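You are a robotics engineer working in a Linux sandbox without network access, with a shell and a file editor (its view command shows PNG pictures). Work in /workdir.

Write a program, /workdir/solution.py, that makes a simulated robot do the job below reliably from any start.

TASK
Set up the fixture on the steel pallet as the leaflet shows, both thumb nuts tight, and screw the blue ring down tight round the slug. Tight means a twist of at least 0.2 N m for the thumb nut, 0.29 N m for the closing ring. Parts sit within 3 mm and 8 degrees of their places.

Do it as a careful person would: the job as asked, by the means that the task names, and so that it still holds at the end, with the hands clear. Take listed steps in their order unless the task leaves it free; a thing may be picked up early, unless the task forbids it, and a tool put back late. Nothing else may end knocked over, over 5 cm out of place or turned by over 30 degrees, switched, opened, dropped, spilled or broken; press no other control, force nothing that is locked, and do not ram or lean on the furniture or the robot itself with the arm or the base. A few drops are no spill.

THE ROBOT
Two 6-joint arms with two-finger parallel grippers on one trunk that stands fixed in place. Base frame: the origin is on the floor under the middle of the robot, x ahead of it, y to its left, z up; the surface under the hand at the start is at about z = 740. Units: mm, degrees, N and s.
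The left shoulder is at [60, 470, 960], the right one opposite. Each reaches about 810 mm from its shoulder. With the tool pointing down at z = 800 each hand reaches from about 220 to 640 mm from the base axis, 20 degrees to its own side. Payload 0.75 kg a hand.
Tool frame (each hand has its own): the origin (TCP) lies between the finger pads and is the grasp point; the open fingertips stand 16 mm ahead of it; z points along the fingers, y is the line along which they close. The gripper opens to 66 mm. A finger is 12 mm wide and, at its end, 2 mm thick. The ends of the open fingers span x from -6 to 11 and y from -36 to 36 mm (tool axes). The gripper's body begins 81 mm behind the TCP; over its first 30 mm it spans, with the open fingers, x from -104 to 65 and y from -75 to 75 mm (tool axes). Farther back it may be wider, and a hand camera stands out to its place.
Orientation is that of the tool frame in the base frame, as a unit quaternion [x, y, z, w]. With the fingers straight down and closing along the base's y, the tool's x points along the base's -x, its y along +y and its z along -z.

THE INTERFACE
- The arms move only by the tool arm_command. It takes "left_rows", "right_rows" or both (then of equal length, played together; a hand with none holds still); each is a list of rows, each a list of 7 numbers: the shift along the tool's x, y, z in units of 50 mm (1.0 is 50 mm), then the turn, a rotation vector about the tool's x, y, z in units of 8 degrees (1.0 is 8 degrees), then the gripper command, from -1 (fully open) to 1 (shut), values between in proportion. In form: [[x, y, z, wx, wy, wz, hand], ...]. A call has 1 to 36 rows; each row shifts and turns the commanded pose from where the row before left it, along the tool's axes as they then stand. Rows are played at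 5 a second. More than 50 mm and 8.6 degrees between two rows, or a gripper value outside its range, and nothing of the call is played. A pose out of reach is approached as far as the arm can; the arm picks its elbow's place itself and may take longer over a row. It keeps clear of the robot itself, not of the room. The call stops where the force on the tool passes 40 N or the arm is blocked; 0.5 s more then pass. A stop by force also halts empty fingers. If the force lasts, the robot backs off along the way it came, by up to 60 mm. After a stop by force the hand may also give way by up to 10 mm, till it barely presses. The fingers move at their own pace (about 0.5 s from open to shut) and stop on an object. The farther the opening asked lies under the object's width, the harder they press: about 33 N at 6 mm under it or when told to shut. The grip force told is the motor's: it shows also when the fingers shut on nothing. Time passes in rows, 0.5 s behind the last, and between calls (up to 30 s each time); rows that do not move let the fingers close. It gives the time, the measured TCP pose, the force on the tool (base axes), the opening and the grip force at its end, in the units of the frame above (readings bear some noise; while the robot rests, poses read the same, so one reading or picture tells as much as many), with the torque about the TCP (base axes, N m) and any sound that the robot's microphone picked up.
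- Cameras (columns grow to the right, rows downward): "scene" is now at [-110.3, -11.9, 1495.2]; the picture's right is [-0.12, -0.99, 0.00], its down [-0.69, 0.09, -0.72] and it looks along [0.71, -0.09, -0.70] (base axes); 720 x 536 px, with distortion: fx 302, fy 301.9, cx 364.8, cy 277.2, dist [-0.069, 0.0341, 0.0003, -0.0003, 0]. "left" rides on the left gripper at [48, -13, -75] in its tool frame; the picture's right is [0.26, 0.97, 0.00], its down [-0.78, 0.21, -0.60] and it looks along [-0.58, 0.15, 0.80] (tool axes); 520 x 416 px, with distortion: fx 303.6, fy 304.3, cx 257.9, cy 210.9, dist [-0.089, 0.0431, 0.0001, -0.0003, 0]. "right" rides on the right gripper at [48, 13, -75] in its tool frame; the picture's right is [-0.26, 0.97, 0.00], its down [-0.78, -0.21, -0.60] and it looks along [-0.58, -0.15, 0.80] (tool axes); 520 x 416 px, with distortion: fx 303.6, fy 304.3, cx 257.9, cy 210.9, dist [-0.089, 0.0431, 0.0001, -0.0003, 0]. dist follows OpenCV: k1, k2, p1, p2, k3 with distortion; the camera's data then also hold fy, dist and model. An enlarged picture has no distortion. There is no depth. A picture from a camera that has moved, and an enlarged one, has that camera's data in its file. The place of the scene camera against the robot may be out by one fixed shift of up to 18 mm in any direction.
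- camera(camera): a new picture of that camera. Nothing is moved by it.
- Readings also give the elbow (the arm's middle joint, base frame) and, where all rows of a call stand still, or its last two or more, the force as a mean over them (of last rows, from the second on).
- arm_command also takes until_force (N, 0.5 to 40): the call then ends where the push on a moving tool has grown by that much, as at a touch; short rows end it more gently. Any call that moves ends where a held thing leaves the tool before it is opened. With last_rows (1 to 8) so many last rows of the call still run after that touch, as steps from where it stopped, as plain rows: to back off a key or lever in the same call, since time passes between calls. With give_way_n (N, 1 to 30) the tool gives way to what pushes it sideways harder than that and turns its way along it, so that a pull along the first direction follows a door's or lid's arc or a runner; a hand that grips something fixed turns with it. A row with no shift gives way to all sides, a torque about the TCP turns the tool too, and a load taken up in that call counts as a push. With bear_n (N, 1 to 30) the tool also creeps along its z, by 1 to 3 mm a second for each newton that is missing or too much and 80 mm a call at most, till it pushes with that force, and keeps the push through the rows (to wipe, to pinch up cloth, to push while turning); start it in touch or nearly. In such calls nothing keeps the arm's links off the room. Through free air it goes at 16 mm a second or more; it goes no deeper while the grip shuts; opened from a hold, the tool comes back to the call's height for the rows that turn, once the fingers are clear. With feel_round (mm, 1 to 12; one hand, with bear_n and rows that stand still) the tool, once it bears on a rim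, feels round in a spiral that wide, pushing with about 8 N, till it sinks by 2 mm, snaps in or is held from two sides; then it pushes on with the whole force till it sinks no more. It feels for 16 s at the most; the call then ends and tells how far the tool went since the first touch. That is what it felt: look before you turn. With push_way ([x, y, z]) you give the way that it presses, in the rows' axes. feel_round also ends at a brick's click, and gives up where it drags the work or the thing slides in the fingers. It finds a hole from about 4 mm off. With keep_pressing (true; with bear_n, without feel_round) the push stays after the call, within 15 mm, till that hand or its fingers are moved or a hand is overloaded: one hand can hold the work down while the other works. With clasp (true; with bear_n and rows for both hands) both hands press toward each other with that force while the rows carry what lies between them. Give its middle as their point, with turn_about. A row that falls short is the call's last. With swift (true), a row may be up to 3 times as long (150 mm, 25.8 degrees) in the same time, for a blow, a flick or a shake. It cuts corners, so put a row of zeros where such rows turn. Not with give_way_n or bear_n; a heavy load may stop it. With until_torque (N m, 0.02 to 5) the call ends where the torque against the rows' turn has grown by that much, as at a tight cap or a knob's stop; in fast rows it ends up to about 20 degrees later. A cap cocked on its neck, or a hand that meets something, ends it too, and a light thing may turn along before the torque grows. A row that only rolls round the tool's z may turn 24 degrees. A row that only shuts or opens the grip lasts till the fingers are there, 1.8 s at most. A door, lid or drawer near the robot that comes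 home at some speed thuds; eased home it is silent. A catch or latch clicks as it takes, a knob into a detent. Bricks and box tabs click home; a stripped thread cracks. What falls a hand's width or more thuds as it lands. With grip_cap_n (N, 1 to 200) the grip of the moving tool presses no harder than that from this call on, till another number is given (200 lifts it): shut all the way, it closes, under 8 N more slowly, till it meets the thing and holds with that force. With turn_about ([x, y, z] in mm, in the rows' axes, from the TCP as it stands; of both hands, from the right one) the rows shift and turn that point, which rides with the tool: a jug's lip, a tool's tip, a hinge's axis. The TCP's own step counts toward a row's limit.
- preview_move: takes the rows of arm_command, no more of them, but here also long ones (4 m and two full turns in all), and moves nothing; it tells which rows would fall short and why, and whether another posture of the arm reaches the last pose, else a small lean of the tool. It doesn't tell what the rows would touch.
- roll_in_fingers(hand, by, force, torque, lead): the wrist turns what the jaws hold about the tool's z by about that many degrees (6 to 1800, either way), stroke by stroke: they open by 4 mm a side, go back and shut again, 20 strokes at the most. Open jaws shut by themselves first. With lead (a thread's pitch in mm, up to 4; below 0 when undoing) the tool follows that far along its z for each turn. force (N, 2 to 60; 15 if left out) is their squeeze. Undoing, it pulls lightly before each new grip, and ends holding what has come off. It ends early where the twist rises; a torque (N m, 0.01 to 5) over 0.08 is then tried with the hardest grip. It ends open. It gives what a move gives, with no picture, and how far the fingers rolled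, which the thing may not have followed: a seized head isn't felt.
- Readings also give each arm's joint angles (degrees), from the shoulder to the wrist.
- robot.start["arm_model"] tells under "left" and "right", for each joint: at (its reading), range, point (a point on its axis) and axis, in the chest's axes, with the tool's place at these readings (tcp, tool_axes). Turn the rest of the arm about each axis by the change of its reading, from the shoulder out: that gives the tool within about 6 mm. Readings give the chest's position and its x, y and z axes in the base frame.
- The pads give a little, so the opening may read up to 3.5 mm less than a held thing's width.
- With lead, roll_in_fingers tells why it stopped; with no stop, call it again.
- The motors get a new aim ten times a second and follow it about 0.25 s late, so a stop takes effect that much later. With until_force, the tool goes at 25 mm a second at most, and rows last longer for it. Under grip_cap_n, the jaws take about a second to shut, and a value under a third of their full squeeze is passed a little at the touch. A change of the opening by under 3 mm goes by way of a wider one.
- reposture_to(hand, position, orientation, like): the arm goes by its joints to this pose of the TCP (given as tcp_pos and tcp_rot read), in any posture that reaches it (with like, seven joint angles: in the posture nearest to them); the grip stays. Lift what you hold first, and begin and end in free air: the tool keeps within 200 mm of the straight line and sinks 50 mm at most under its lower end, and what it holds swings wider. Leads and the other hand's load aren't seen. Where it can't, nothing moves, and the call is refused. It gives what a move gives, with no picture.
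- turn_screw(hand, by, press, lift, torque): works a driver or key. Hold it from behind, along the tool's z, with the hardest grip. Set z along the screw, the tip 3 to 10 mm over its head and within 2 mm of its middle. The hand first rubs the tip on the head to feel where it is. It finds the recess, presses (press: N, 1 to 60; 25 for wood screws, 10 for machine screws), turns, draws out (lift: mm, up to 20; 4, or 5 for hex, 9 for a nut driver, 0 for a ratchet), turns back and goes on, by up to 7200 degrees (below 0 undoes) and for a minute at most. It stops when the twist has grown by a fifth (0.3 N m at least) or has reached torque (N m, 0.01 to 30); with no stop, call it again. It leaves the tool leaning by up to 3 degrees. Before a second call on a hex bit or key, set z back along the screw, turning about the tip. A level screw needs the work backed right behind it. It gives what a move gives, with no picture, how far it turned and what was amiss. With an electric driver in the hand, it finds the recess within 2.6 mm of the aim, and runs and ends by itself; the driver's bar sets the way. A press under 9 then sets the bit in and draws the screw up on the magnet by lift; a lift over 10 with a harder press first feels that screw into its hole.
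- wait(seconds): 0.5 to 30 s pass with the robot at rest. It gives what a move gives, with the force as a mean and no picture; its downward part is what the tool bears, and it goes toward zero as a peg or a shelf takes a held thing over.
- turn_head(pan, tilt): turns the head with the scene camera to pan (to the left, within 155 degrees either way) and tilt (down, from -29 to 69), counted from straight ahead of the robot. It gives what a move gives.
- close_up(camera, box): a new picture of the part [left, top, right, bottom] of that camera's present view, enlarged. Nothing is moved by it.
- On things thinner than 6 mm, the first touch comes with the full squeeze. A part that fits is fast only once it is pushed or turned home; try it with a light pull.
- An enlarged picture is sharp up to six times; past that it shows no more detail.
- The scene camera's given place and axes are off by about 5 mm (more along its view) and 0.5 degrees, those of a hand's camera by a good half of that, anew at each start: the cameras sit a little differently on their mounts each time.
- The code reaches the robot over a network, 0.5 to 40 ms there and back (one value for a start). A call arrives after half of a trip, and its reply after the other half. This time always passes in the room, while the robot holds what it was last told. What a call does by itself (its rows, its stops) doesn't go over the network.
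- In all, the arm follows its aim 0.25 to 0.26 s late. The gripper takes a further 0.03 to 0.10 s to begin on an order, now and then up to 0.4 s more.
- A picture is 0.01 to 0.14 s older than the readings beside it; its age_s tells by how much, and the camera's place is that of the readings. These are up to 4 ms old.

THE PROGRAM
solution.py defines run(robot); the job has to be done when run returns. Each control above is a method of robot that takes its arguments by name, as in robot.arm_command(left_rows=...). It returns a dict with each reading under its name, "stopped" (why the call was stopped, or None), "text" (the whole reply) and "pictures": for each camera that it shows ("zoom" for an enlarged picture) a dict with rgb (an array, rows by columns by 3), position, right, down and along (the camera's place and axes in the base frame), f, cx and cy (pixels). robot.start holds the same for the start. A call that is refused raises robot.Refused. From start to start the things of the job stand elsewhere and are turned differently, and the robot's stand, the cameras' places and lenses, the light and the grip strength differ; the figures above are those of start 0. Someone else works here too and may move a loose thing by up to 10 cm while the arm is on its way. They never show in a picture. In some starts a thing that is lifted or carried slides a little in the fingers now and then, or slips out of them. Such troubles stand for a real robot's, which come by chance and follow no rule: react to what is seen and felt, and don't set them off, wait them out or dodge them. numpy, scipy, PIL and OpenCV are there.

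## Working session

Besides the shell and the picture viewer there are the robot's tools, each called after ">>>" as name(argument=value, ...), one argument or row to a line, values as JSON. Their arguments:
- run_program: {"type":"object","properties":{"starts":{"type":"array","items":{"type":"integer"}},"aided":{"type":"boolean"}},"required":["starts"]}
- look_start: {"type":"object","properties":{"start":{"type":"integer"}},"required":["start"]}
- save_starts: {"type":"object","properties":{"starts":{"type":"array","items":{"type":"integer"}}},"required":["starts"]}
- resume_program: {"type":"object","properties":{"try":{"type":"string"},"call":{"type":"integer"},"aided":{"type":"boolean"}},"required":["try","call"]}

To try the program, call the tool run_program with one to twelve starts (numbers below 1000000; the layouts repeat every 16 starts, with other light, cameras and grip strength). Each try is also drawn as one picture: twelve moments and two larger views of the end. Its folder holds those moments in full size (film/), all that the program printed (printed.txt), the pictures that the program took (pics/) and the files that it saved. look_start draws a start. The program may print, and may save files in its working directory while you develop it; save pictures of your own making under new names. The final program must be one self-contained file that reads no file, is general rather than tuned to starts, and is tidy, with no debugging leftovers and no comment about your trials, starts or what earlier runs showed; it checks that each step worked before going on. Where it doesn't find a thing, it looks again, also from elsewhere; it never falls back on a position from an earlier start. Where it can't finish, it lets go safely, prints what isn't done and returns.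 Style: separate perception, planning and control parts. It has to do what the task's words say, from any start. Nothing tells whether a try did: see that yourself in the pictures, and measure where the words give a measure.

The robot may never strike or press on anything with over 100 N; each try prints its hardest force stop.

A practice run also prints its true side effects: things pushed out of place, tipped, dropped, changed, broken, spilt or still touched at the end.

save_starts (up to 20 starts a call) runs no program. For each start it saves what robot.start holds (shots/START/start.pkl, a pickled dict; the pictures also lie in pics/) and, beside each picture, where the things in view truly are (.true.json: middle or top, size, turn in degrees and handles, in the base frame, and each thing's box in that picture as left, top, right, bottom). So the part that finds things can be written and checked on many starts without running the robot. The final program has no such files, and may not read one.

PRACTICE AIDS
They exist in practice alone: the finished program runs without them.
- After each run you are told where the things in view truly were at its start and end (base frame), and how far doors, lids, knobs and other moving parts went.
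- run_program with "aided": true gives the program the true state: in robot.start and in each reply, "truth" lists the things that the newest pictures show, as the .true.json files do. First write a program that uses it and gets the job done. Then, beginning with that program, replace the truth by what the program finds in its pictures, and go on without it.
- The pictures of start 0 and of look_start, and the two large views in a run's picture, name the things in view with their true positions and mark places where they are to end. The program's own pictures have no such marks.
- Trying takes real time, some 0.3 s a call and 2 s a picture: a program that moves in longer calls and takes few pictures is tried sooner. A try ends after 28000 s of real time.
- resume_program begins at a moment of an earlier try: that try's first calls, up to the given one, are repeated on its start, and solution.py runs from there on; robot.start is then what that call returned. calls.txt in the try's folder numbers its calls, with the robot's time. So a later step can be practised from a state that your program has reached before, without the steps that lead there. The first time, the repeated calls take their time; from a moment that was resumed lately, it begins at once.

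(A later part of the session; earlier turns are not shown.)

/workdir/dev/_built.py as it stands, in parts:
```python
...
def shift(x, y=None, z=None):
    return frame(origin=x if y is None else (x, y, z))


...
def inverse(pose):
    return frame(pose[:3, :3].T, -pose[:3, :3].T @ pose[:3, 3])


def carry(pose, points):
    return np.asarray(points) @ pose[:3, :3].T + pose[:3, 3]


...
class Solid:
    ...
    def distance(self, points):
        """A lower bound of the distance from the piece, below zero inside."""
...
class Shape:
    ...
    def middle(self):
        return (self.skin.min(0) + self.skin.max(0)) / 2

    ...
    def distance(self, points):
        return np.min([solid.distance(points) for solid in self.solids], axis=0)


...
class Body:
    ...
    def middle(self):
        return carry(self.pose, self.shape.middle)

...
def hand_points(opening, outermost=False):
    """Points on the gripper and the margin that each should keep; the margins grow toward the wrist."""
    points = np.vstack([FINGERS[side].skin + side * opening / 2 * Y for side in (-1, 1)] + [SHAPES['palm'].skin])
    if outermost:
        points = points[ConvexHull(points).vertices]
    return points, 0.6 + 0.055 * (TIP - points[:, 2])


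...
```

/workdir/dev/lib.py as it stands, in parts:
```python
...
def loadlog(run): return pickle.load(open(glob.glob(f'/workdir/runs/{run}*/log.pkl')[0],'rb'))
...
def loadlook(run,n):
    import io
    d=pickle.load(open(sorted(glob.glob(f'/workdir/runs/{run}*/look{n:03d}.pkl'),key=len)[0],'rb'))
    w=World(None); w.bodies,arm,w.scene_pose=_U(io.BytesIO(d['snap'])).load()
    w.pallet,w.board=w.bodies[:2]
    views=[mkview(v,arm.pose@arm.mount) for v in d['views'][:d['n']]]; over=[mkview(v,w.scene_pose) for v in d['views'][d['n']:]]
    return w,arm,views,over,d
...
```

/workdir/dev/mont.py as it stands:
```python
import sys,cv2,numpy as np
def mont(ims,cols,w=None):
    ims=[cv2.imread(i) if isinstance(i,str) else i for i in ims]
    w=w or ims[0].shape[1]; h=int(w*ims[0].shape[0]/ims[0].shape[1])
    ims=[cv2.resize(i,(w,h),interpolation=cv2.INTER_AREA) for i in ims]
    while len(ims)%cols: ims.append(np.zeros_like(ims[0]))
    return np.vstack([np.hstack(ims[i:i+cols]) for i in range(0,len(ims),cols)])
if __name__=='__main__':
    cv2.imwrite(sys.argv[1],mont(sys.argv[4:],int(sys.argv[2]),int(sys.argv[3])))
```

>>> run_program(
  starts=[83,85,89,92],
  aided=true,
)

```text
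start 83: the program ran to its end; ended at 879 s after 500 calls; force stops 0; side effects: none; picture: runs/032_start83/film.png
truly, at the start (base frame, mm): dowel pin middle [308.0, 190.0, 778.0], turned 180.0 degrees; dowel pin middle [443.0, -64.0, 778.0], turned 172.0 degrees; riser plate middle [409.0, 323.0, 765.0], turned -99.0 degrees; chuck body middle [555.0, 125.0, 776.0], turned -80.0 degrees; soft jaw middle [400.0, -85.0, 777.0], turned -90.0 degrees; soft jaw middle [400.0, -160.0, 777.0], turned -90.0 degrees; slim aluminium slug middle [295.0, 109.0, 787.0], turned -135.0 degrees; thumb nut middle [536.0, -202.0, 766.0], turned 107.0 degrees; thumb nut middle [452.0, -105.0, 766.0], turned 51.0 degrees; closing ring middle [294.0, 3.0, 773.0], turned -180.0 degrees; steel pallet middle [400.0, 50.0, 792.0], turned -90.0 degrees; fixture kit board middle [410.0, 50.0, 759.0], turned -90.0 degrees; knurled collet nut middle [490.0, 430.0, 752.0], turned 90.0 degrees; white banded end mill middle [509.0, 499.0, 781.0], turned -90.0 degrees; knurled collet nut middle [556.0, 430.0, 752.0], turned 90.0 degrees; yellow banded spot drill middle [557.0, 499.0, 781.0], turned -90.0 degrees
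truly, at the end (base frame, mm): dowel pin middle [308.0, 190.0, 778.0], turned 180.0 degrees; dowel pin middle [443.0, -64.0, 778.0], turned 172.0 degrees; riser plate middle [409.0, 323.0, 764.0], turned -99.0 degrees; chuck body middle [555.0, 125.0, 776.0], turned -80.0 degrees; soft jaw middle [349.0, -59.0, 777.0], turned 0.0 degrees; soft jaw middle [320.0, -128.0, 777.0], turned 89.0 degrees; slim aluminium slug middle [295.0, 109.0, 787.0], turned -135.0 degrees; thumb nut middle [536.0, -202.0, 766.0], turned 107.0 degrees; thumb nut middle [452.0, -105.0, 766.0], turned 51.0 degrees; closing ring middle [294.0, 3.0, 773.0], turned -180.0 degrees; white banded end mill middle [509.0, 499.0, 781.0], turned -90.0 degrees; knurled collet nut middle [490.0, 430.0, 752.0], turned 90.0 degrees; yellow collet middle [509.0, 551.0, 760.0], turned -90.0 degrees; yellow banded spot drill middle [557.0, 499.0, 781.0], turned -90.0 degrees; knurled collet nut middle [556.0, 430.0, 752.0], turned 90.0 degrees; blue collet middle [557.0, 551.0, 760.0], turned -90.0 degrees
Not done: a dowel pin is not in place; a dowel pin is not in place; the riser is not in place; the chuck body is not in place; a thumb nut is not in place; a thumb nut is not in place; a soft jaw is not in place; a soft jaw is not in place; the slug is not in place; the ring is not in place.
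real 802 cpu 272

start 85: the program ran to its end; ended at 1248 s after 635 calls; force stops 0; side effects: none; picture: runs/032_start85/film.png
truly, at the start (base frame, mm): dowel pin middle [362.0, 30.0, 778.0], turned -169.0 degrees; dowel pin middle [417.0, -46.0, 778.0], turned 78.0 degrees; riser plate middle [445.0, 285.0, 765.0], turned -90.0 degrees; chuck body middle [577.0, 253.0, 776.0], turned 85.0 degrees; soft jaw middle [450.0, -35.0, 777.0], turned -90.0 degrees; soft jaw middle [450.0, -110.0, 777.0], turned -90.0 degrees; slim aluminium slug middle [399.0, -142.0, 787.0], turned -51.0 degrees; thumb nut middle [299.0, -103.0, 752.0], turned 42.0 degrees; thumb nut middle [518.0, -152.0, 766.0], turned -25.0 degrees; closing ring middle [608.0, 111.0, 773.0], turned 152.0 degrees; steel pallet middle [450.0, 100.0, 792.0], turned -90.0 degrees; fixture kit board middle [460.0, 100.0, 759.0], turned -90.0 degrees
truly, at the end (base frame, mm): dowel pin middle [362.0, 30.0, 778.0], turned -169.0 degrees; dowel pin middle [417.0, -46.0, 778.0], turned 78.0 degrees; riser plate middle [445.0, 285.0, 765.0], turned -90.0 degrees; chuck body middle [578.0, 252.0, 776.0], turned 83.0 degrees; soft jaw middle [520.0, -36.0, 766.0], turned 90.0 degrees; soft jaw middle [369.0, 100.0, 777.0], turned -90.0 degrees; slim aluminium slug middle [399.0, -142.0, 787.0], turned -51.0 degrees; thumb nut middle [299.0, -104.0, 751.0], turned 39.0 degrees; thumb nut middle [518.0, -152.0, 766.0], turned -25.0 degrees; closing ring middle [608.0, 111.0, 773.0], turned 152.0 degrees; knurled collet nut middle [540.0, 480.0, 752.0], turned 90.0 degrees; white banded end mill middle [559.0, 549.0, 781.0], turned -90.0 degrees; yellow collet middle [559.0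, 601.0, 760.0], turned -90.0 degrees; yellow banded spot drill middle [607.0, 549.0, 781.0], turned -90.0 degrees; knurled collet nut middle [606.0, 480.0, 752.0], turned 90.0 degrees; blue collet middle [607.0, 601.0, 760.0], turned -90.0 degrees
Not done: a dowel pin is not in place; a dowel pin is not in place; the riser is not in place; the chuck body is not in place; a thumb nut is not in place; a thumb nut is not in place; a soft jaw is not in place; a soft jaw is not in place; the slug is not in place; the ring is not in place.
real 1128 cpu 438

start 89: the program ran to its end; ended at 420 s after 193 calls; force stops 0; side effects: none; picture: runs/032_start89/film.png
truly, at the start (base frame, mm): dowel pin middle [395.0, 177.0, 778.0], turned 127.0 degrees; dowel pin middle [330.0, 141.0, 778.0], turned -80.0 degrees; riser plate middle [464.0, 268.0, 765.0], turned 139.0 degrees; chuck body middle [588.0, 126.0, 776.0], turned -84.0 degrees; soft jaw middle [450.0, -135.0, 777.0], turned -90.0 degrees; soft jaw middle [450.0, -210.0, 777.0], turned -90.0 degrees; slim aluminium slug middle [290.0, -186.0, 769.0], turned 164.0 degrees; thumb nut middle [347.0, 76.0, 766.0], turned 152.0 degrees; thumb nut middle [356.0, -248.0, 766.0], turned 75.0 degrees; closing ring middle [602.0, -143.0, 773.0], turned -105.0 degrees; steel pallet middle [450.0, 0.0, 792.0], turned -90.0 degrees; fixture kit board middle [460.0, 0.0, 759.0], turned -90.0 degrees; knurled collet nut middle [540.0, 380.0, 752.0], turned 90.0 degrees
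truly, at the end (base frame, mm): dowel pin middle [395.0, 177.0, 778.0], turned 127.0 degrees; dowel pin middle [330.0, 141.0, 778.0], turned -80.0 degrees; riser plate middle [464.0, 268.0, 765.0], turned 139.0 degrees; chuck body middle [588.0, 126.0, 776.0], turned -84.0 degrees; soft jaw middle [389.0, -202.0, 766.0], turned 179.0 degrees; soft jaw middle [422.0, -210.0, 766.0], turned -92.0 degrees; slim aluminium slug middle [290.0, -186.0, 769.0], turned 164.0 degrees; thumb nut middle [347.0, 76.0, 766.0], turned 152.0 degrees; thumb nut middle [344.0, -220.0, 766.0], turned 73.0 degrees; closing ring middle [602.0, -143.0, 773.0], turned -105.0 degrees; white banded end mill middle [559.0, 449.0, 781.0], turned -90.0 degrees; yellow collet middle [559.0, 501.0, 760.0], turned -90.0 degrees; knurled collet nut middle [540.0, 380.0, 752.0], turned 90.0 degrees; yellow banded spot drill middle [607.0, 449.0, 781.0], turned -90.0 degrees; blue collet middle [607.0, 501.0, 760.0], turned -90.0 degrees; knurled collet nut middle [606.0, 380.0, 752.0], turned 90.0 degrees
Not done: a dowel pin is not in place; a dowel pin is not in place; the riser is not in place; the chuck body is not in place; a thumb nut is not in place; a thumb nut is not in place; a soft jaw is not in place; a soft jaw is not in place; the slug is not in place; the ring is not in place.
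real 463 cpu 209

start 92: the program ran to its end; ended at 1133 s after 677 calls; force stops 7, the hardest at 59 N; side effects: none; picture: runs/032_start92/film.png
truly, at the start (base frame, mm): dowel pin middle [331.0, -130.0, 778.0], turned -25.0 degrees; dowel pin middle [491.0, -65.0, 778.0], turned -136.0 degrees; riser plate middle [348.0, 244.0, 759.0], turned 18.0 degrees; chuck body middle [541.0, 44.0, 776.0], turned -179.0 degrees; soft jaw middle [400.0, -185.0, 777.0], turned -90.0 degrees; soft jaw middle [400.0, -260.0, 777.0], turned -90.0 degrees; slim aluminium slug middle [444.0, -262.0, 787.0], turned 9.0 degrees; thumb nut middle [548.0, -303.0, 766.0], turned -1.0 degrees; thumb nut middle [358.0, -273.0, 766.0], turned -159.0 degrees; closing ring middle [553.0, -99.0, 773.0], turned -121.0 degrees; steel pallet middle [400.0, -50.0, 792.0], turned -90.0 degrees; fixture kit board middle [410.0, -50.0, 759.0], turned -90.0 degrees; fixture leaflet middle [730.0, 75.0, 873.0], turned -90.0 degrees; knurled collet nut middle [490.0, 330.0, 752.0], turned 90.0 degrees; knurled collet nut middle [556.0, 330.0, 752.0], turned 90.0 degrees
truly, at the end (base frame, mm): dowel pin middle [331.0, -129.0, 778.0], turned -25.0 degrees; dowel pin middle [491.0, -64.0, 778.0], turned -136.0 degrees; riser plate middle [349.0, 244.0, 759.0], turned 17.0 degrees; chuck body middle [542.0, 45.0, 776.0], turned -179.0 degrees; soft jaw middle [339.0, -51.0, 777.0], turned -90.0 degrees; soft jaw middle [400.0, -259.0, 777.0], turned -90.0 degrees; slim aluminium slug middle [444.0, -261.0, 787.0], turned 9.0 degrees; thumb nut middle [548.0, -302.0, 766.0], turned -1.0 degrees; thumb nut middle [358.0, -272.0, 766.0], turned -160.0 degrees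; closing ring middle [553.0, -98.0, 773.0], turned -121.0 degrees; white banded end mill middle [509.0, 399.0, 781.0], turned -90.0 degrees; yellow collet middle [509.0, 451.0, 760.0], turned -90.0 degrees; yellow banded spot drill middle [557.0, 399.0, 781.0], turned -90.0 degrees; knurled collet nut middle [490.0, 330.0, 752.0], turned 90.0 degrees; blue collet middle [557.0, 451.0, 760.0], turned -90.0 degrees; red banded ball mill middle [605.0, 399.0, 781.0], turned -90.0 degrees
Not done: a dowel pin is not in place; a dowel pin is not in place; the riser is not in place; the chuck body is not in place; a thumb nut is not in place; a thumb nut is not in place; a soft jaw is not in place; a soft jaw is not in place; the slug is not in place; the ring is not in place.
real 1034 cpu 342
```

```bash
cd /workdir; for s in 83 85 89 92; do echo == $s; grep -E "ODD|SETBACK|PLAN|FAILED|BORNE|force" runs/032_start$s/log.txt | sed 's/  */ /g' | cut -c1-170; done
```

```text
== 83
ODD jaw right 0 False
ODD jaw right 48 True
PLAN jaw right cost 19.96 lean 20 depth 6 seat False [514.73 -73.79 767.43] [ 0.06 -0. 1. ] [ 0.27 0.96 -0.01] [ 295.72 -189.75 756. ] [-0. 0. 1.]
PLAN jaw right cost 18.88 lean 0 depth 6 seat False [513.32 -73.76 767.76] [-0.29 0.05 0.95] [0.26 0.96 0.03] [ 324.28 -206.1 756. ] [-0. 0. 1.]
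PLAN jaw right cost 19.92 lean 20 depth 6 seat False [515.44 -73.75 767.14] [ 0.11 -0.04 0.99] [0.26 0.97 0.01] [ 295.72 -189.75 756. ] [-0. 0. 1.]
PLAN jaw right cost 19.99 lean 0 depth 6 seat False [514.05 -73.61 766.13] [-0.18 0.08 0.98] [ 0.26 0.96 -0.03] [ 295.72 -189.75 756. ] [-0. 0. 1.]
PLAN jaw right cost 15.15 lean -42 depth 6 seat False [ 315.69 -187.18 766.05] [-0. 0. 1.] [1. 0. 0.] [ 284.77 -208.79 776.1 ] [1. 0. 0.09]
PLAN jaw right cost 4.74 lean 42 depth 7 seat True [ 314.98 -189.48 765.81] [ 0. 0. -1.] [-0. 1. 0.] [354.28 -69.53 758. ] [-0. 1. -0.]
PLAN jaw right cost 10.68 lean 90 depth 3 seat False [ 313.68 -189.98 766.4 ] [ 0.28 0. -0.96] [ 0.01 -1. 0. ] [ 445.08 -152.74 776.1 ] [ 0. -0. -1.]
PLAN jaw right cost 4.94 lean 42 depth 7 seat True [ 453.98 -169.64 766.05] [ 0. -0. -1.] [ 0.5 -0.86 0. ] [354.28 -69.53 758. ] [-0. 1. -0.]
BORNE 10.0
ODD jaw right 0 False
ODD jaw right -48 True
PLAN jaw right cost 18.59 lean 0 depth 6 seat False [ 450.87 -169.09 768.13] [0.05 0.07 1. ] [-0.33 0.94 -0.04] [ 324.28 -206.1 756. ] [-0. 0. 1.]
PLAN jaw right cost 18.41 lean 0 depth 6 seat False [ 452.25 -169.32 765.91] [0.11 0.02 0.99] [ 0.37 -0.93 -0.02] [ 295.72 -189.75 756. ] [-0. 0. 1.]
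PLAN jaw right cost 15.15 lean -42 depth 6 seat False [ 315.95 -188.38 766.05] [-0. 0. 1.] [1. 0. 0.] [ 284.77 -208.79 776.1 ] [1. 0. 0.09]
PLAN jaw right cost 4.74 lean 42 depth 7 seat True [ 315.04 -187.97 765.81] [ 0. 0. -1.] [-0. 1. 0.] [354.28 -69.53 758. ] [-0. 1. -0.]
BORNE 6.0
ODD jaw right 42 True
PLAN jaw right cost 17.07 lean -42 depth 6 seat False [ 491.1 -188.41 768.28] [0.08 0.06 1. ] [ 0.87 -0.5 -0.04] [533.38 -98.86 776.1 ] [ 0. -1. 0.09]
PLAN jaw right cost 18.14 lean 0 depth 6 seat False [ 492.96 -189.09 766.02] [0.05 0.06 1. ] [-0.87 0.5 0.01] [ 314.79 -208.68 756. ] [-0. 0. 1.]
PLAN jaw right cost 14.85 lean 42 depth 6 seat False [ 315.87 -190.33 766.05] [-0. 0. 1.] [-0. 1. -0.] [ 295.83 -219.76 776.1 ] [-0. 1. 0.09]
PLAN jaw right cost 4.38 lean 42 depth 3 seat True [ 314.62 -189.63 765.81] [-0. 0. -1.] [1. 0. 0.] [314.28 -69.68 758. ] [-1. -0. -0.]
BORNE 6.0
ODD jaw left -10 False
ODD jaw left 42 True
PLAN jaw left cost 20.20 lean 0 depth 6 seat False [512.01 272.12 767.48] [ 0.07 -0.01 1. ] [ 0.34 0.94 -0.01] [442.88 174.34 756. ] [-0. 0. 1.]
PLAN jaw left cost 16.90 lean -48 depth 6 seat False [433.49 189.6 766.05] [-0. 0. 1.] [-0.5 0.86 -0. ] [ 315.61 -159.68 776.1 ] [-0. 1. 0.09]
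PLAN jaw right cost 5.56 lean -42 depth 3 seat True [ 336.72 -130.74 765.81] [-0. 0. -1.] [1. 0. 0.] [314.28 -69.68 758. ] [-1. -0. -0.]
PLAN jaw right cost 6.90 lean -48 depth 3 seat False [ 337.23 -131.42 765.48] [-0.01 0.25 -0.97] [ 1. 0.03 -0.01] [ 334.5 -129.6 758. ] [-1. -0. -0.]
BORNE 6.0
== 85
ODD jaw right -5 False
ODD jaw right 42 True
PLAN jaw right cost 20.00 lean 35 depth 6 seat False [554.6 -72.33 767.92] [0.08 0.01 1. ] [ 0.11 0.99 -0.02] [372.63 140.65 776.1 ] [-0.86 -0.5 0.09]
PLAN jaw right cost 21.50 lean 20 depth 6 seat False [555.11 -72.66 767.67] [-0.02 0.07 1. ] [ 0.11 0.99 -0.07] [367.2 -87.28 756. ] [ 0. -0. 1.]
PLAN jaw right cost 20.05 lean -20 depth 6 seat False [556.05 -72.44 765.35] [0.01 0.02 1. ] [-0.09 -1. 0.02] [371.55 7.54 756. ] [ 0. -0. 1.]
PLAN jaw right cost 18.77 lean 35 depth 6 seat False [556.37 -72.95 766.07] [0.06 0.01 1. ] [-0.1 -0.99 0.02] [562.47 53.73 776.1 ] [-0.26 -0.96 0.09]
PLAN jaw left cost 9.39 lean -62 depth 7 seat False [536.76 30.32 765.81] [-0. -0. -1.] [-0.97 0.26 -0. ] [365.53 185.63 776.1 ] [-0. 0. -1.]
PLAN jaw left cost 4.11 lean 42 depth 7 seat True [356.4 168.48 766.05] [ 0. -0. -1.] [-0.5 -0.87 0. ] [356.22 109.15 758. ] [-1. -0. 0.]
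BORNE 8.0
ODD jaw left 0 False
ODD jaw left 20 False
ODD jaw right 42 True
PLAN jaw left cost 18.61 lean 0 depth 6 seat False [373.3 -8.18 769.49] [0.08 0.12 0.99] [ 0.99 -0.16 -0.06] [339.59 178.61 756. ] [ 0. -0. 1.]
PLAN jaw right cost 19.01 lean 0 depth 6 seat False [375.13 -9.25 766.65] [-0.01 -0.06 1. ] [-0.99 0.15 -0. ] [386.12 -54.32 756. ] [ 0. -0. 1.]
PLAN jaw left cost 15.38 lean -48 depth 6 seat False [376.8 -69.46 766.05] [ 0. -0. 1.] [-0.5 -0.87 -0. ] [339.5 200.57 776.1 ] [ 0.86 -0.5 0.09]
SETBACK the jaw is not where it was
PLAN jaw right cost 15.78 lean -48 depth 6 seat False [342.3 -96.65 767.87] [ 0.08 -0.03 1. ] [ 0.48 0.88 -0.01] [ 326.84 -149.93 776.1 ] [1. 0. 0.09]
PLAN jaw right cost 18.27 lean -42 depth 6 seat False [340.51 -95.03 766.85] [ 0.06 -0.04 1. ] [-0.46 -0.89 -0. ] [535.49 -0.4 776.1 ] [ 0. -1. 0.09]
PLAN jaw right cost 7.25 lean -48 depth 3 seat False [518.51 -29.55 765.81] [ 0. -0. -1.] [-1. -0. 0.] [356.07 169.15 758. ] [ 0.71 0.71 -0. ]
SETBACK no plan
PLAN jaw right cost 9.81 lean 75 depth 3 seat False [514.87 -23.28 767.35] [ 0.05 0.26 -0.96] [-1. 0. -0.05] [394.85 -5.84 776.1 ] [-0. 0. -1.]
SETBACK no plan
PLAN jaw right cost 9.80 lean 75 depth 3 seat False [514.92 -23.28 767.23] [ 0.05 0.26 -0.96] [-1. 0.01 -0.05] [394.85 -5.84 776.1 ] [-0. 0. -1.]
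SETBACK no plan
PLAN jaw right cost 9.80 lean 75 depth 3 seat False [514.86 -23.28 767.16] [ 0.04 0.26 -0.96] [-1. 0.01 -0.04] [394.85 -5.84 776.1 ] [-0. 0. -1.]
FAILED jaw
ODD jaw right 0 False
ODD jaw right 42 True
SETBACK no plan
PLAN jaw right cost 18.52 lean 0 depth 6 seat False [374.75 -67.74 768.44] [0.09 0.06 0.99] [-0.77 0.64 0.03] [ 356.76 -111.85 756. ] [ 0. -0. 1.]
PLAN jaw right cost 14.91 lean 35 depth 6 seat False [ 357.72 -128.76 766.05] [ 0. -0. 1.] [ 0. -1. -0.] [ 326.84 -149.93 776.1 ] [1. 0. 0.09]
PLAN jaw left cost 5.15 lean 42 depth 3 seat True [ 358.08 -129.74 765.81] [-0. 0. -1.] [-0. 1. 0.] [356.22 109.15 758. ] [-1. -0. 0.]
PLAN jaw right cost 9.56 lean 90 depth 3 seat False [516.54 -23.66 767.53] [ 0.31 0.23 -0.92] [-0.95 -0. -0.32] [394.85 -5.84 776.1 ] [-0. 0. -1.]
SETBACK no plan
PLAN jaw right cost 9.23 lean 75 depth 3 seat False [515. -23.28 767.24] [ 0.05 0.26 -0.96] [-1. 0.01 -0.05] [394.85 -5.84 776.1 ] [-0. 0. -1.]
SETBACK no plan
PLAN jaw right cost 9.23 lean 75 depth 3 seat False [514.92 -23.29 767.26] [ 0.05 0.26 -0.96] [-1. 0. -0.05] [394.85 -5.84 776.1 ] [-0. 0. -1.]
SETBACK no plan
PLAN jaw right cost 9.23 lean 75 depth 3 seat False [514.9 -23.28 767.2 ] [ 0.04 0.26 -0.96] [-1. 0.01 -0.04] [394.85 -5.84 776.1 ] [-0. 0. -1.]
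SETBACK no plan
FAILED jaw
ODD jaw left 0 False
ODD jaw left 42 True
PLAN jaw left cost 18.28 lean 0 depth 6 seat False [515.19 309.02 767.88] [0.08 0.01 1. ] [ 0.21 0.98 -0.02] [339.59 178.61 756. ] [ 0. -0. 1.]
PLAN jaw left cost 14.94 lean -48 depth 6 seat False [357.04 165.83 766.05] [ 0. -0. 1.] [ 0.87 -0.5 -0. ] [339.5 200.57 776.1 ] [ 0.86 -0.5 0.09]
PLAN jaw left cost 4.18 lean 42 depth 7 seat True [356.21 168.64 765.81] [-0. 0. -1.] [-0.5 -0.87 0. ] [356.22 109.15 758. ] [-1. -0. 0.]
PLAN jaw left cost 5.88 lean -48 depth 7 seat True [355.28 170.15 766.02] [ 0.22 -0.13 -0.97] [-0.49 -0.87 0.01] [356.22 109.15 758. ] [ 1. 0. -0.]
PLAN jaw right cost 9.23 lean 75 depth 3 seat False [515.35 -23.69 766.94] [ 0.06 0.25 -0.97] [-1. 0.01 -0.06] [394.85 -5.84 776.1 ] [-0. 0. -1.]
SETBACK no plan
PLAN jaw right cost 9.22 lean 75 depth 3 seat False [514.88 -23.29 767.27] [ 0.05 0.26 -0.96] [-1. 0. -0.05] [394.85 -5.84 776.1 ] [-0. 0. -1.]
SETBACK no plan
PLAN jaw right cost 9.22 lean 75 depth 3 seat False [515. -23.28 767.19] [ 0.04 0.26 -0.96] [-1. 0.01 -0.04] [394.85 -5.84 776.1 ] [-0. 0. -1.]
SETBACK no plan
PLAN jaw right cost 9.22 lean 75 depth 3 seat False [514.94 -23.28 767.21] [ 0.05 0.26 -0.96] [-1. 0.01 -0.05] [394.85 -5.84 776.1 ] [-0. 0. -1.]
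SETBACK no plan
FAILED jaw
== 89
ODD jaw right 42 True
ODD jaw right -138 True
ODD jaw right 42 True
FAILED to place jaw
ODD jaw right 0 False
ODD jaw right 42 True
SETBACK no plan
PLAN jaw right cost 19.80 lean 0 depth 6 seat False [ 456.65 -235.81 774.79] [ 0.38 -0.21 0.9 ] [ 0.69 -0.59 -0.43] [ 326.92 -165.1 756. ] [0. 0. 1.]
SETBACK no plan
PLAN jaw right cost 19.75 lean 0 depth 6 seat False [ 456.59 -235.44 774.35] [ 0.35 -0.19 0.92] [ 0.69 -0.61 -0.39] [ 476.48 -223.01 756. ] [0. 0. 1.]
PLAN jaw right cost 31.16 lean 20 depth 6 seat False [ 461.05 -235.68 765.52] [0.07 0.01 1. ] [-0.63 0.78 0.04] [ 499.82 -167.07 756. ] [0. 0. 1.]
PLAN jaw right cost 15.60 lean -48 depth 6 seat False [ 484.66 -176.46 766.05] [0. 0. 1.] [-0.87 -0.5 0. ] [ 366.53 -227.28 776.1 ] [0.87 0.49 0.09]
SETBACK the arm was stopped: stopped in row 3 (right hand): the held thing left the tool; the commanded pose is now the measured one
SETBACK no plan
PLAN jaw right cost 3.58 lean -27 depth 7 seat True [ 404.18 -204.49 775.95] [ 0.44 -0.2 0.87] [-0.87 0.15 0.47] [344.33 4.31 758. ] [-1. 0.01 0. ]
SETBACK no plan
PLAN jaw right cost 14.65 lean -85 depth 6 seat False [ 374.85 -198.42 772.73] [ 0.85 -0.07 -0.53] [-0.04 -1. 0.07] [ 353.69 -129.5 776.1 ] [ 0.5 0.86 -0.09]
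SETBACK no plan
PLAN jaw right cost 3.60 lean -27 depth 7 seat True [ 404.64 -204.67 775.07] [ 0.45 -0.2 0.87] [-0.87 0.15 0.48] [344.33 4.31 758. ] [-1. 0.01 0. ]
FAILED jaw
== 92
ODD jaw right -48 True
PLAN jaw right cost 21.00 lean 0 depth 6 seat False [ 309.65 -266.61 767.97] [ 0.09 -0. 1. ] [ 0.24 -0.97 -0.02] [ 484.93 -271.33 756. ] [0. 0. 1.]
PLAN jaw right cost 17.83 lean -48 depth 6 seat False [ 473.05 -284.95 766.05] [0. 0. 1.] [-0.7 -0.71 0. ] [ 352.01 -135.23 776.1 ] [ 0. -1. 0.09]
PLAN jaw right cost 7.30 lean 48 depth 3 seat False [ 372.38 -164.1 765.81] [-0. 0. -1.] [1. 0. 0.] [ 371.12 -165.17 758. ] [-1. -0. 0.]
SETBACK no plan
PLAN jaw right cost 20.53 lean 90 depth 3 seat False [ 371.34 -163.11 766.89] [-0.03 -0.26 -0.97] [-1. 0.02 0.03] [ 501.84 -228.25 776.1 ] [-0. -0. -1.]
 CALL 107 arm_command {} | t: 199.0 / right joints allow a turn about the tool's z of: [120.0, -220.0] / stops so far: 1, the hardest at 40 N / stopped in row 3 (right ha
 CALL 110 arm_command {} | t: 202.9 / right joints allow a turn about the tool's z of: [120.0, -220.0] / stops so far: 2, the hardest at 40 N / stopped in row 3 (right ha
SETBACK the fingers did not close on the jaw as they should
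PLAN jaw right cost 10.37 lean -105 depth 7 seat False [ 367.65 -160.63 769.78] [-0.21 -0.04 -0.98] [ 0.98 -0.05 -0.21] [ 458.06 -271.42 776.1 ] [-0. -0. -1.]
PLAN jaw right cost 20.47 lean 90 depth 3 seat False [ 372.4 -162.99 765.31] [-0. -0.23 -0.97] [-1. 0. 0.] [ 501.84 -228.25 776.1 ] [-0. -0. -1.]
 CALL 144 arm_command {} | t: 257.0 / right joints allow a turn about the tool's z of: [120.0, -220.0] / stops so far: 3, the hardest at 46 N / stopped in row 1 (right ha
SETBACK the fingers did not close on the jaw as they should
PLAN jaw right cost 9.61 lean 90 depth 7 seat False [ 372.72 -190.18 766.61] [-0.04 0.24 -0.97] [-0.99 -0.11 0.01] [ 501.84 -228.25 776.1 ] [-0. -0. -1.]
PLAN jaw right cost 4.13 lean 42 depth 7 seat True [ 512.54 -244.42 766.05] [-0. -0. -1.] [ 0.5 -0.86 0. ] [310.68 -45.39 758. ] [-1. -0. 0.]
BORNE 11.0
ODD jaw right 0 False
ODD jaw right 0 False
ODD jaw left -48 True
PLAN jaw left cost 20.57 lean 0 depth 6 seat False [371.91 91.76 767.92] [ 0.07 -0.08 0.99] [-0.75 -0.66 0. ] [369.89 173.83 756. ] [0. 0. 1.]
PLAN jaw left cost 20.71 lean 0 depth 6 seat False [373.11 92.06 765.49] [ 0.09 -0.08 0.99] [ 0.75 0.66 -0.02] [473.54 144.7 756. ] [0. 0. 1.]
PLAN jaw left cost 17.30 lean -48 depth 6 seat False [490.7 133.38 766.05] [0. 0. 1.] [ 0.87 -0.5 -0. ] [334.48 153.25 776.1 ] [ 0.86 -0.49 0.09]
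PLAN jaw left cost 6.55 lean 42 depth 7 seat False [369.82 154.27 765.81] [ 0. -0. -1.] [ 0.5 0.87 -0. ] [369.96 154.83 758. ] [-1. -0. 0.]
BORNE 6.0
ODD jaw left 0 False
ODD jaw left 0 False
ODD jaw left 48 True
PLAN jaw left cost 21.08 lean 0 depth 6 seat False [525.81 175.13 768.29] [ 0.09 -0.04 1. ] [ 0.71 0.7 -0.03] [473.54 144.7 756. ] [0. 0. 1.]
PLAN jaw left cost 17.30 lean -48 depth 6 seat False [491.87 133.43 766.05] [0. 0. 1.] [ 0.87 -0.5 -0. ] [334.48 153.25 776.1 ] [ 0.86 -0.49 0.09]
PLAN jaw left cost 6.55 lean 42 depth 7 seat False [369.48 154.39 765.81] [ 0. -0. -1.] [ 0.5 0.87 -0. ] [369.96 154.83 758. ] [-1. -0. 0.]
PLAN jaw left cost 11.11 lean -90 depth 3 seat False [368.51 154.92 765.55] [ 0.21 -0.12 -0.97] [-0.51 -0.86 -0. ] [386.6 104.39 776.1 ] [-0. -0. -1.]
PLAN jaw right cost 5.09 lean 42 depth 7 seat True [370.51 94.3 766.05] [-0. -0. -1.] [-0.86 -0.5 0. ] [310.68 -45.39 758. ] [-1. -0. 0.]
PLAN jaw right cost 7.69 lean 48 depth 7 seat False [371.53 97.29 765.43] [ 0.12 -0.21 -0.97] [-0.86 -0.5 0. ] [ 331.26 -205.32 758. ] [-1. -0. 0.]
 CALL 473 arm_command {} | t: 818.3 / right joints allow a turn about the tool's z of: [110.0, -240.0] / stops so far: 4, the hardest at 46 N / stopped in row 3 (right ha
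 CALL 475 arm_command {} | t: 820.4 / right joints allow a turn about the tool's z of: [110.0, -240.0] / stops so far: 5, the hardest at 59 N / stopped in row 3 (right ha
 CALL 477 arm_command {} | t: 822.4 / right joints allow a turn about the tool's z of: [110.0, -240.0] / stops so far: 6, the hardest at 59 N / stopped in row 3 (right ha
 CALL 479 arm_command {} | t: 824.5 / right joints allow a turn about the tool's z of: [110.0, -240.0] / stops so far: 7, the hardest at 59 N / stopped in row 3 (right ha
SETBACK the fingers did not close on the jaw as they should
PLAN jaw left cost 11.01 lean 90 depth 3 seat False [371.67 106.33 768.16] [ 0.23 -0.27 -0.93] [-0.88 -0.46 -0.08] [440.59 118.63 776.1 ] [-0. -0. -1.]
PLAN jaw left cost 4.25 lean -42 depth 7 seat True [450.34 135.76 766.05] [-0. -0. -1.] [ 0.5 0.87 -0. ] [330.68 -45.32 758. ] [ 1. 0. -0.]
BORNE 10.0
ODD jaw right 0 False
ODD jaw right 0 False
ODD jaw left 42 True
PLAN jaw left cost 19.58 lean 0 depth 6 seat False [369.46 95.04 768.23] [ 0.08 -0.06 1. ] [ 0.81 0.59 -0.03] [360.4 171.25 756. ] [0. 0. 1.]
PLAN jaw left cost 16.15 lean -48 depth 6 seat False [370.4 152.94 766.05] [0. 0. 1.] [ 0.5 -0.86 0. ] [334.48 153.25 776.1 ] [ 0.86 -0.49 0.09]
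PLAN jaw left cost 4.35 lean -42 depth 7 seat True [369.89 155.26 765.81] [ 0. -0. -1.] [ 0.5 0.87 -0. ] [330.68 -45.32 758. ] [ 1. 0. -0.]
BORNE 5.0
```

```bash
cd /workdir/dev; grep -n -B6 -A1 "CALL 473" ../runs/032_start92/log.txt | cut -c1-330; cat > t44.py <<'E'
from lib import *
def show(run,a,b):
    calls=open(glob.glob(f'/workdir/runs/{run}*/calls.txt')[0]).read().split('\n')
    L=loadlog(run); rec=L['rec']
    nums=[int(l.split()[0].rstrip(':.')) for l in calls if l.strip() and l.split()[0].rstrip(':.').isdigit() and 'close_up' not in l]
    for n,(name,kw,r) in zip(nums,rec):
        if a<=n<=b:
            side='left' if 'left_rows' in kw else 'right'
            rows=np.array(kw.get(side+'_rows',[[0]*7])); R=Rotation.from_quat(r[side+'_tcp_rot']).as_matrix()
            print(n,side[0],len(rows),np.round(r[side+'_joint angles']),r[side+'_tcp_pos'],'z',R[:,2],'x',R[:,0],'F',r[side+'_contact_force'],'T',r[side+'_torque'],r[side+'_gripper_width'],(r['stopped'] or '')[-110:-85])
if __name__=='__main__': show(sys.argv[1],int(sys.argv[2]),int(sys.argv[3]))
E
python3 t44.py 032_start92 462 482; cat looks.py
```

```text
98-PLAN jaw right cost 5.09 lean 42 depth 7 seat True [370.51  94.3  766.05] [-0. -0. -1.] [-0.86 -0.5   0.  ] [310.68 -45.39 758.  ] [-1. -0.  0.]
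99-   look58 c459 t798 r d [-1.2 -0.4 -1.8 -0.2 -0.   0.1] q0.62 jaw0.24![ 0 -3  0]t89/90 0.9s
100-   look59 c463 t804 r d [ 0.   0.3  0.2  0.1 -0.   0. ] q0.79 jaw0.91 0.5s
101-PLAN jaw right cost 7.69 lean 48 depth 7 seat False [371.53  97.29 765.43] [ 0.12 -0.21 -0.97] [-0.86 -0.5   0.  ] [ 331.26 -205.32  758.  ] [-1. -0.  0.]
102-   look60 c468 t813 r d [-0.2 -0.1 -0.5 -0.1 -0.   0.1] q0.80 jaw0.90 0.6s
103-   look61 c472 t816 r d [ 0.  -0.1 -0.1 -0.   0.   0. ] q0.79 jaw0.92 0.5s
104:   CALL 473 arm_command {} | t: 818.3 / right joints allow a turn about the tool's z of: [110.0, -240.0] / stops so far: 4, the hardest at 46 N / stopped in row 3 (right hand): the force on the tool passed its limit at 45 N (the readings are from after the stop); the commanded pose is now the measured one
105-   CALL 475 arm_command {} | t: 820.4 / right joints allow a turn about the tool's z of: [110.0, -240.0] / stops so far: 5, the hardest at 59 N / stopped in row 3 (right hand): the force on the tool passed its limit at 59 N (the readings are from after the stop); the commanded pose is now the measured one
464 r 10 [ 75.  48.   0.  74. -58.  47.  76.] [334.8, 68.7, 818.1] z [ 0.7   0.2  -0.69] x [-0.52 -0.52 -0.68] F [-0.2, 4.9, -1.5] T [-0.07, 0.01, -0.09] 49.5 
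465 r 11 [ 74.  50.   0.  70. -49.  49.  69.] [332.0, 69.6, 805.8] z [ 0.64  0.16 -0.75] x [-0.6  -0.52 -0.61] F [-1.2, -2.0, -1.0] T [0.09, 0.01, 0.07] 49.5 
469 r 10 [ 72.  55.   0.  64. -49.  48.  66.] [351.6, 78.1, 787.4] z [ 0.64  0.16 -0.75] x [-0.58 -0.54 -0.61] F [-11.7, -16.9, 7.4] T [-0.03, 0.39, 0.63] 47.6 
473 r 3 [ 72.  55.   0.  64. -49.  48.  65.] [351.9, 78.3, 787.7] z [ 0.64  0.16 -0.75] x [-0.58 -0.55 -0.61] F [-3.7, -6.9, 8.5] T [0.26, 0.25, 0.41] 47.9 ol passed its limit at 45
474 r 3 [ 72.  55.   0.  64. -49.  47.  65.] [352.0, 79.5, 787.2] z [ 0.64  0.17 -0.75] x [-0.58 -0.55 -0.61] F [-12.5, -19.8, 18.4] T [0.06, 0.74, 0.87] 46.1 
475 r 3 [ 72.  55.   0.  64. -49.  47.  64.] [352.1, 79.0, 787.7] z [ 0.63  0.17 -0.75] x [-0.57 -0.55 -0.61] F [-4.2, -6.1, 6.0] T [0.11, 0.31, 0.42] 46.8 ol passed its limit at 59
476 r 3 [ 72.  55.   0.  64. -48.  47.  64.] [352.1, 79.9, 787.0] z [ 0.63  0.17 -0.76] x [-0.58 -0.55 -0.61] F [-12.2, -17.7, 16.8] T [0.07, 0.43, 0.9] 45.5 
477 r 3 [ 72.  55.   0.  64. -48.  47.  64.] [352.3, 79.1, 787.5] z [ 0.63  0.17 -0.76] x [-0.58 -0.55 -0.6 ] F [-4.7, -10.0, 10.5] T [0.26, 0.31, 0.51] 47.3 ol passed its limit at 48
478 r 3 [ 72.  55.   0.  65. -48.  47.  64.] [352.8, 79.8, 787.0] z [ 0.63  0.18 -0.76] x [-0.57 -0.55 -0.6 ] F [-12.5, -20.7, 17.8] T [0.14, 0.51, 0.97] 46.4 
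479 r 3 [ 72.  54.   0.  65. -48.  47.  64.] [352.8, 79.4, 787.4] z [ 0.63  0.18 -0.76] x [-0.57 -0.55 -0.61] F [-4.9, -7.7, 3.7] T [0.1, 0.26, 0.48] 47.0 ol passed its limit at 52
480 r 3 [ 72.  55.   0.  65. -48.  46.  64.] [352.8, 80.2, 786.9] z [ 0.63  0.18 -0.76] x [-0.57 -0.55 -0.61] F [-13.0, -21.9, 16.3] T [0.27, 0.6, 1.04] 45.7 
481 r 1 [ 71.  55.   0.  65. -49.  45.  66.] [357.7, 81.5, 787.9] z [ 0.63  0.2  -0.75] x [-0.58 -0.52 -0.62] F [-1.1, -2.7, 3.8] T [-0.17, 0.05, -0.06] 4.7 
482 r 1 [ 71.  55.   0.  65. -49.  45.  66.] [358.3, 81.2, 788.0] z [ 0.63  0.2  -0.75] x [-0.58 -0.52 -0.62] F [0.3, -3.0, 2.4] T [0.13, 0.06, 0.11] 48.5 
import sys,cv2,glob,numpy as np
d=glob.glob(f'/workdir/runs/{sys.argv[1]}*')[0]
ims=[cv2.imread(f'{d}/look{int(n):03d}.jpg') for n in sys.argv[2:]]
w=max(i.shape[1] for i in ims)
cv2.imwrite('/workdir/v/a.png',np.vstack([np.pad(i,((0,0),(0,w-i.shape[1]),(0,0))) for i in ims]))
```

```bash
cd /workdir/dev; python3 looks.py 032_start92 60 61
```

```text
(no output)
```

View /workdir/v/a.png

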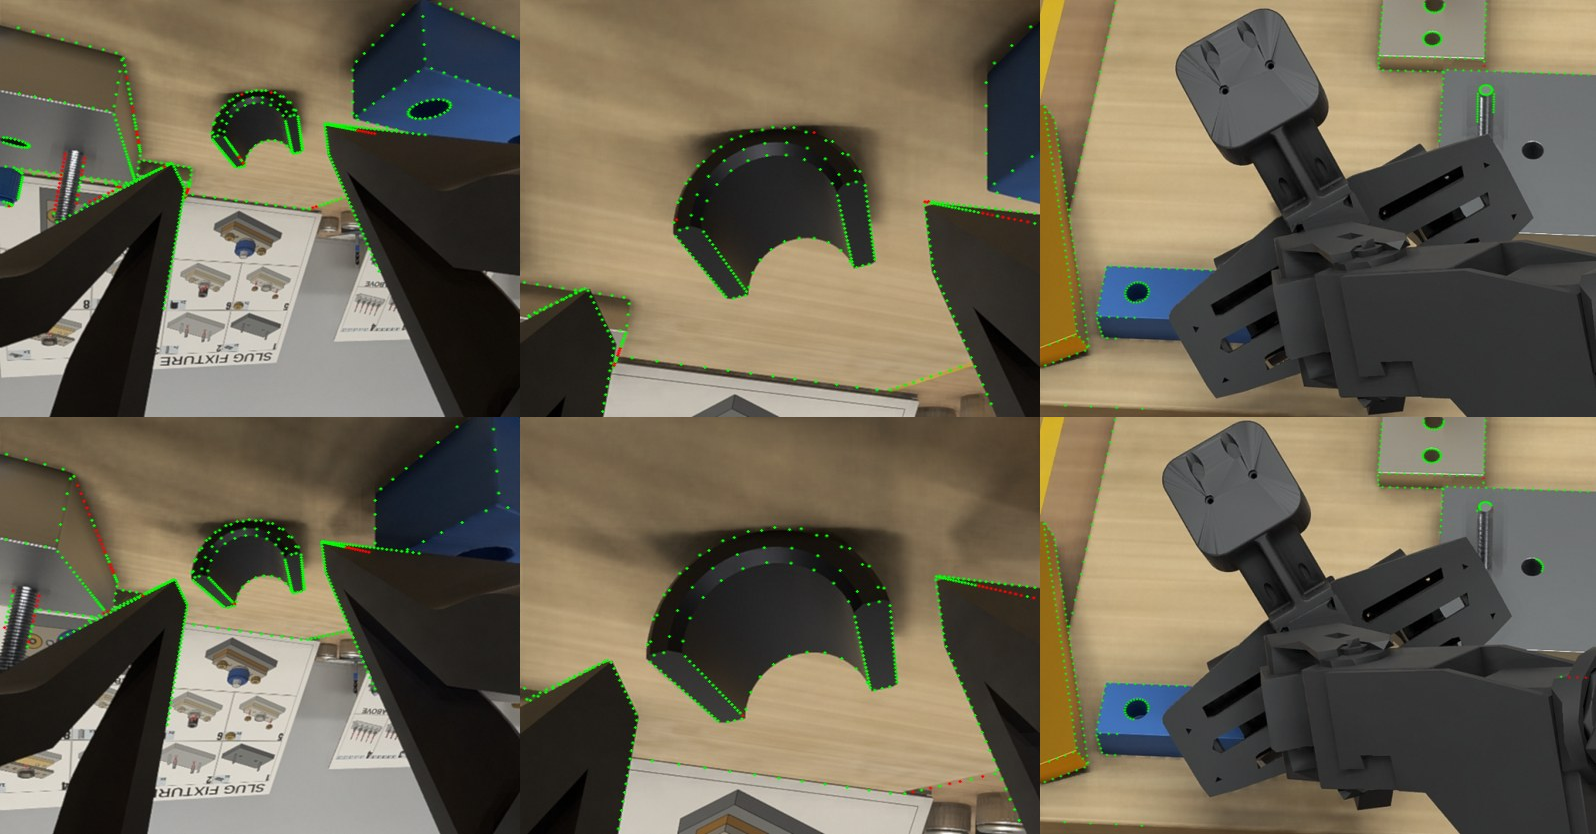

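```bash
cd /workdir/dev; grep -n "def loadlook" -A22 lib.py; grep -n "look" hooks.py | head -20
```

```text
41:def loadlook(run,n):
42-    import io
43-    d=pickle.load(open(sorted(glob.glob(f'/workdir/runs/{run}*/look{n:03d}.pkl'),key=len)[0],'rb'))
44-    w=World(None); w.bodies,arm,w.scene_pose=_U(io.BytesIO(d['snap'])).load()
45-    w.pallet,w.board=w.bodies[:2]
46-    views=[mkview(v,arm.pose@arm.mount) for v in d['views'][:d['n']]]; over=[mkview(v,w.scene_pose) for v in d['views'][d['n']:]]
47-    return w,arm,views,over,d
48-def show(s,path='/workdir/v/a.png'):
49-    ims=[draw(v,s.things+s.gripper[:2]+[s.arm.load]*bool(s.arm.load),s.others) for v in s.views+s.overhead]
50-    im=np.hstack([cv2.resize(i,(int(i.shape[1]*417/i.shape[0]),417),interpolation=cv2.INTER_AREA) for i in ims])
51-    if path: cv2.imwrite(path,im)
52-    return im
53-def loadsurvey(run,n):
54-    f,c,pose,bs,tr=pickle.load(open(glob.glob(f'/workdir/runs/{run}/survey{n}.pkl')[0],'rb'))
55-    R=pose[:3,:3].T; rgb=cv2.imread(glob.glob(f'/workdir/runs/{run}/survey{n}_raw.jpg')[0])[...,::-1].copy()
56-    return View(dict(rgb=rgb,f=f,cx=c[0],cy=c[1],right=R[0],down=R[1],along=R[2],position=pose[:3,3])),bs,tr
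57-def desc(plan):
58-    if plan.arm is None: return 'NONE'
59-    ln=lambda p: angle_between((p@plan.grasp.pose)[:3,2],-Z); sl=lambda p: plan.arm.chain.slack(plan.arm.calibration.bare(p@plan.grasp.pose))
60-    return f'{plan.arm.side} cost {plan.cost:.1f} lean {plan.grasp.lean} depth {plan.grasp.depth} tool {ln(plan.start):.0f},{ln(plan.end):.0f} slack {sl(plan.start):.0f},{sl(plan.end):.0f} seat {bool(plan.seat)} end {plan.end[:3,3]} {plan.end[:3,2]}'
57:_look = World.look; NLOOK = [0]; LOOKS = []
58:def look(self, arm, focus, *a, **kw):
60:    s = _look(self, arm, focus, *a, **kw); NLOOK[0] += 1; t = time.process_time() - t
61:    say(f'   look{NLOOK[0]} c{NCALL[0]} t{self.link.robot.t:.0f}', arm.side[0], 'd', dtw(twist_to(before, arm.pose)).round(1), f'q{s.quality(s.things):.2f}',
65:    cv2.imwrite(f'look{NLOOK[0]:03d}.jpg', np.hstack([cv2.resize(i, (int(i.shape[1] * 417 / i.shape[0]), 417), interpolation=cv2.INTER_AREA) for i in ims]), [cv2.IMWRITE_JPEG_QUALITY, 88])
67:                     views=[(cv2.imencode('.jpg', v.rgb, [cv2.IMWRITE_JPEG_QUALITY, 97])[1], v.f, v.centre) for v in s.views + s.overhead]), open(f'look{NLOOK[0]:03d}.pkl', 'wb'))
69:World.look = look
```

```bash
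cd /workdir/dev; python3 - <<'E'
from lib import *
w,arm,views,over,d=loadlook('032_start92',61)
pts,mg=hand_points(49)
for adv in (-10,0,8,15):
  pose=arm.pose@shift(adv*Z); P=carry(pose,pts); print('adv',adv,pose[:3,3])
  for b in w.bodies:
    dd=b.distance(P); k=(dd-mg).argmin()
    if dd[k]-mg[k]<12: print('  ',b.kind,b.middle.round(),f'{dd[k]:.1f} margin {mg[k]:.1f}',pts[k].round())
print([ (b.kind,b.middle.round()) for b in w.bodies])
hb=[b for b in w.bodies if b.kind in('holder','pallet')]
for b in hb:
    L=carry(inverse(arm.pose),b.skin); m=(L[:,2]>-130)&(L[:,2]<20)&(abs(L[:,1])<110)&(abs(L[:,0])<60); L=L[m]; print(b.kind,L[np.argsort(abs(L[:,0])+.3*abs(L[:,1]))[:8]].round())
E
```

```text
adv -10 [339.82  88.34 795.58]
   holder [311. 154. 768.] 4.9 margin 1.2 [ 5. 28.  5.]
   jaw [372.  97. 765.] 7.6 margin 0.6 [  8. -25.  16.]
adv 0 [346.45  90.13 788.32]
   board [411. -46. 749.] 8.1 margin 0.6 [ 8. 25. 16.]
   holder [311. 154. 768.] 2.7 margin 1.6 [ 4. 30. -3.]
   jaw [372.  97. 765.] 5.5 margin 0.6 [  2. -24.  16.]
adv 8 [351.76  91.57 782.51]
   pallet [402. -45. 793.] 13.4 margin 2.4 [ 16. -32. -18.]
   board [411. -46. 749.] 2.3 margin 0.6 [ 8. 25. 16.]
   holder [311. 154. 768.] 2.1 margin 2.2 [  6.  32. -13.]
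   jaw [372.  97. 765.] 5.6 margin 0.7 [ -1. -25.  13.]
adv 15 [356.4   92.83 777.42]
   pallet [402. -45. 793.] 12.3 margin 2.8 [ 17. -35. -23.]
   board [411. -46. 749.] -2.8 margin 0.6 [ 8. 25. 16.]
   holder [311. 154. 768.] 0.5 margin 2.5 [  7.  34. -19.]
   jaw [372.  97. 765.] 6.2 margin 1.2 [ -4. -25.   5.]
[('pallet', array([402., -45., 793.])), ('board', array([411., -46., 749.])), ('holder', array([311., 154., 768.])), ('ring', array([555., -94., 773.])), ('pin', array([493., -59., 778.])), ('nut', array([ 552., -298.,  766.])), ('slug', array([ 446., -257.,  787.])), ('jaw', array([ 402., -255.,  777.])), ('nut', array([ 361., -269.,  767.])), ('pin', array([ 333., -125.,  778.])), ('riser', array([349., 248., 759.])), ('chuck', array([543.,  49., 776.])), ('jaw', array([372.,  97., 765.]))]
pallet [[ -1. -88.  17.]
 [  1. -87.  15.]
 [  0. -90.  10.]
 [ -2. -88.  11.]
 [ -2. -90.  18.]
 [ -1. -93.  19.]
 [  0. -96.  12.]
 [  1. -93.  10.]]
holder [[ 2. 42.  0.]
 [ 2. 42. -2.]
 [-1. 46. -1.]
 [-1. 45.  1.]
 [ 4. 38. -0.]
 [ 0. 51.  6.]
 [ 4. 38. -2.]
 [ 6. 33. -2.]]
```

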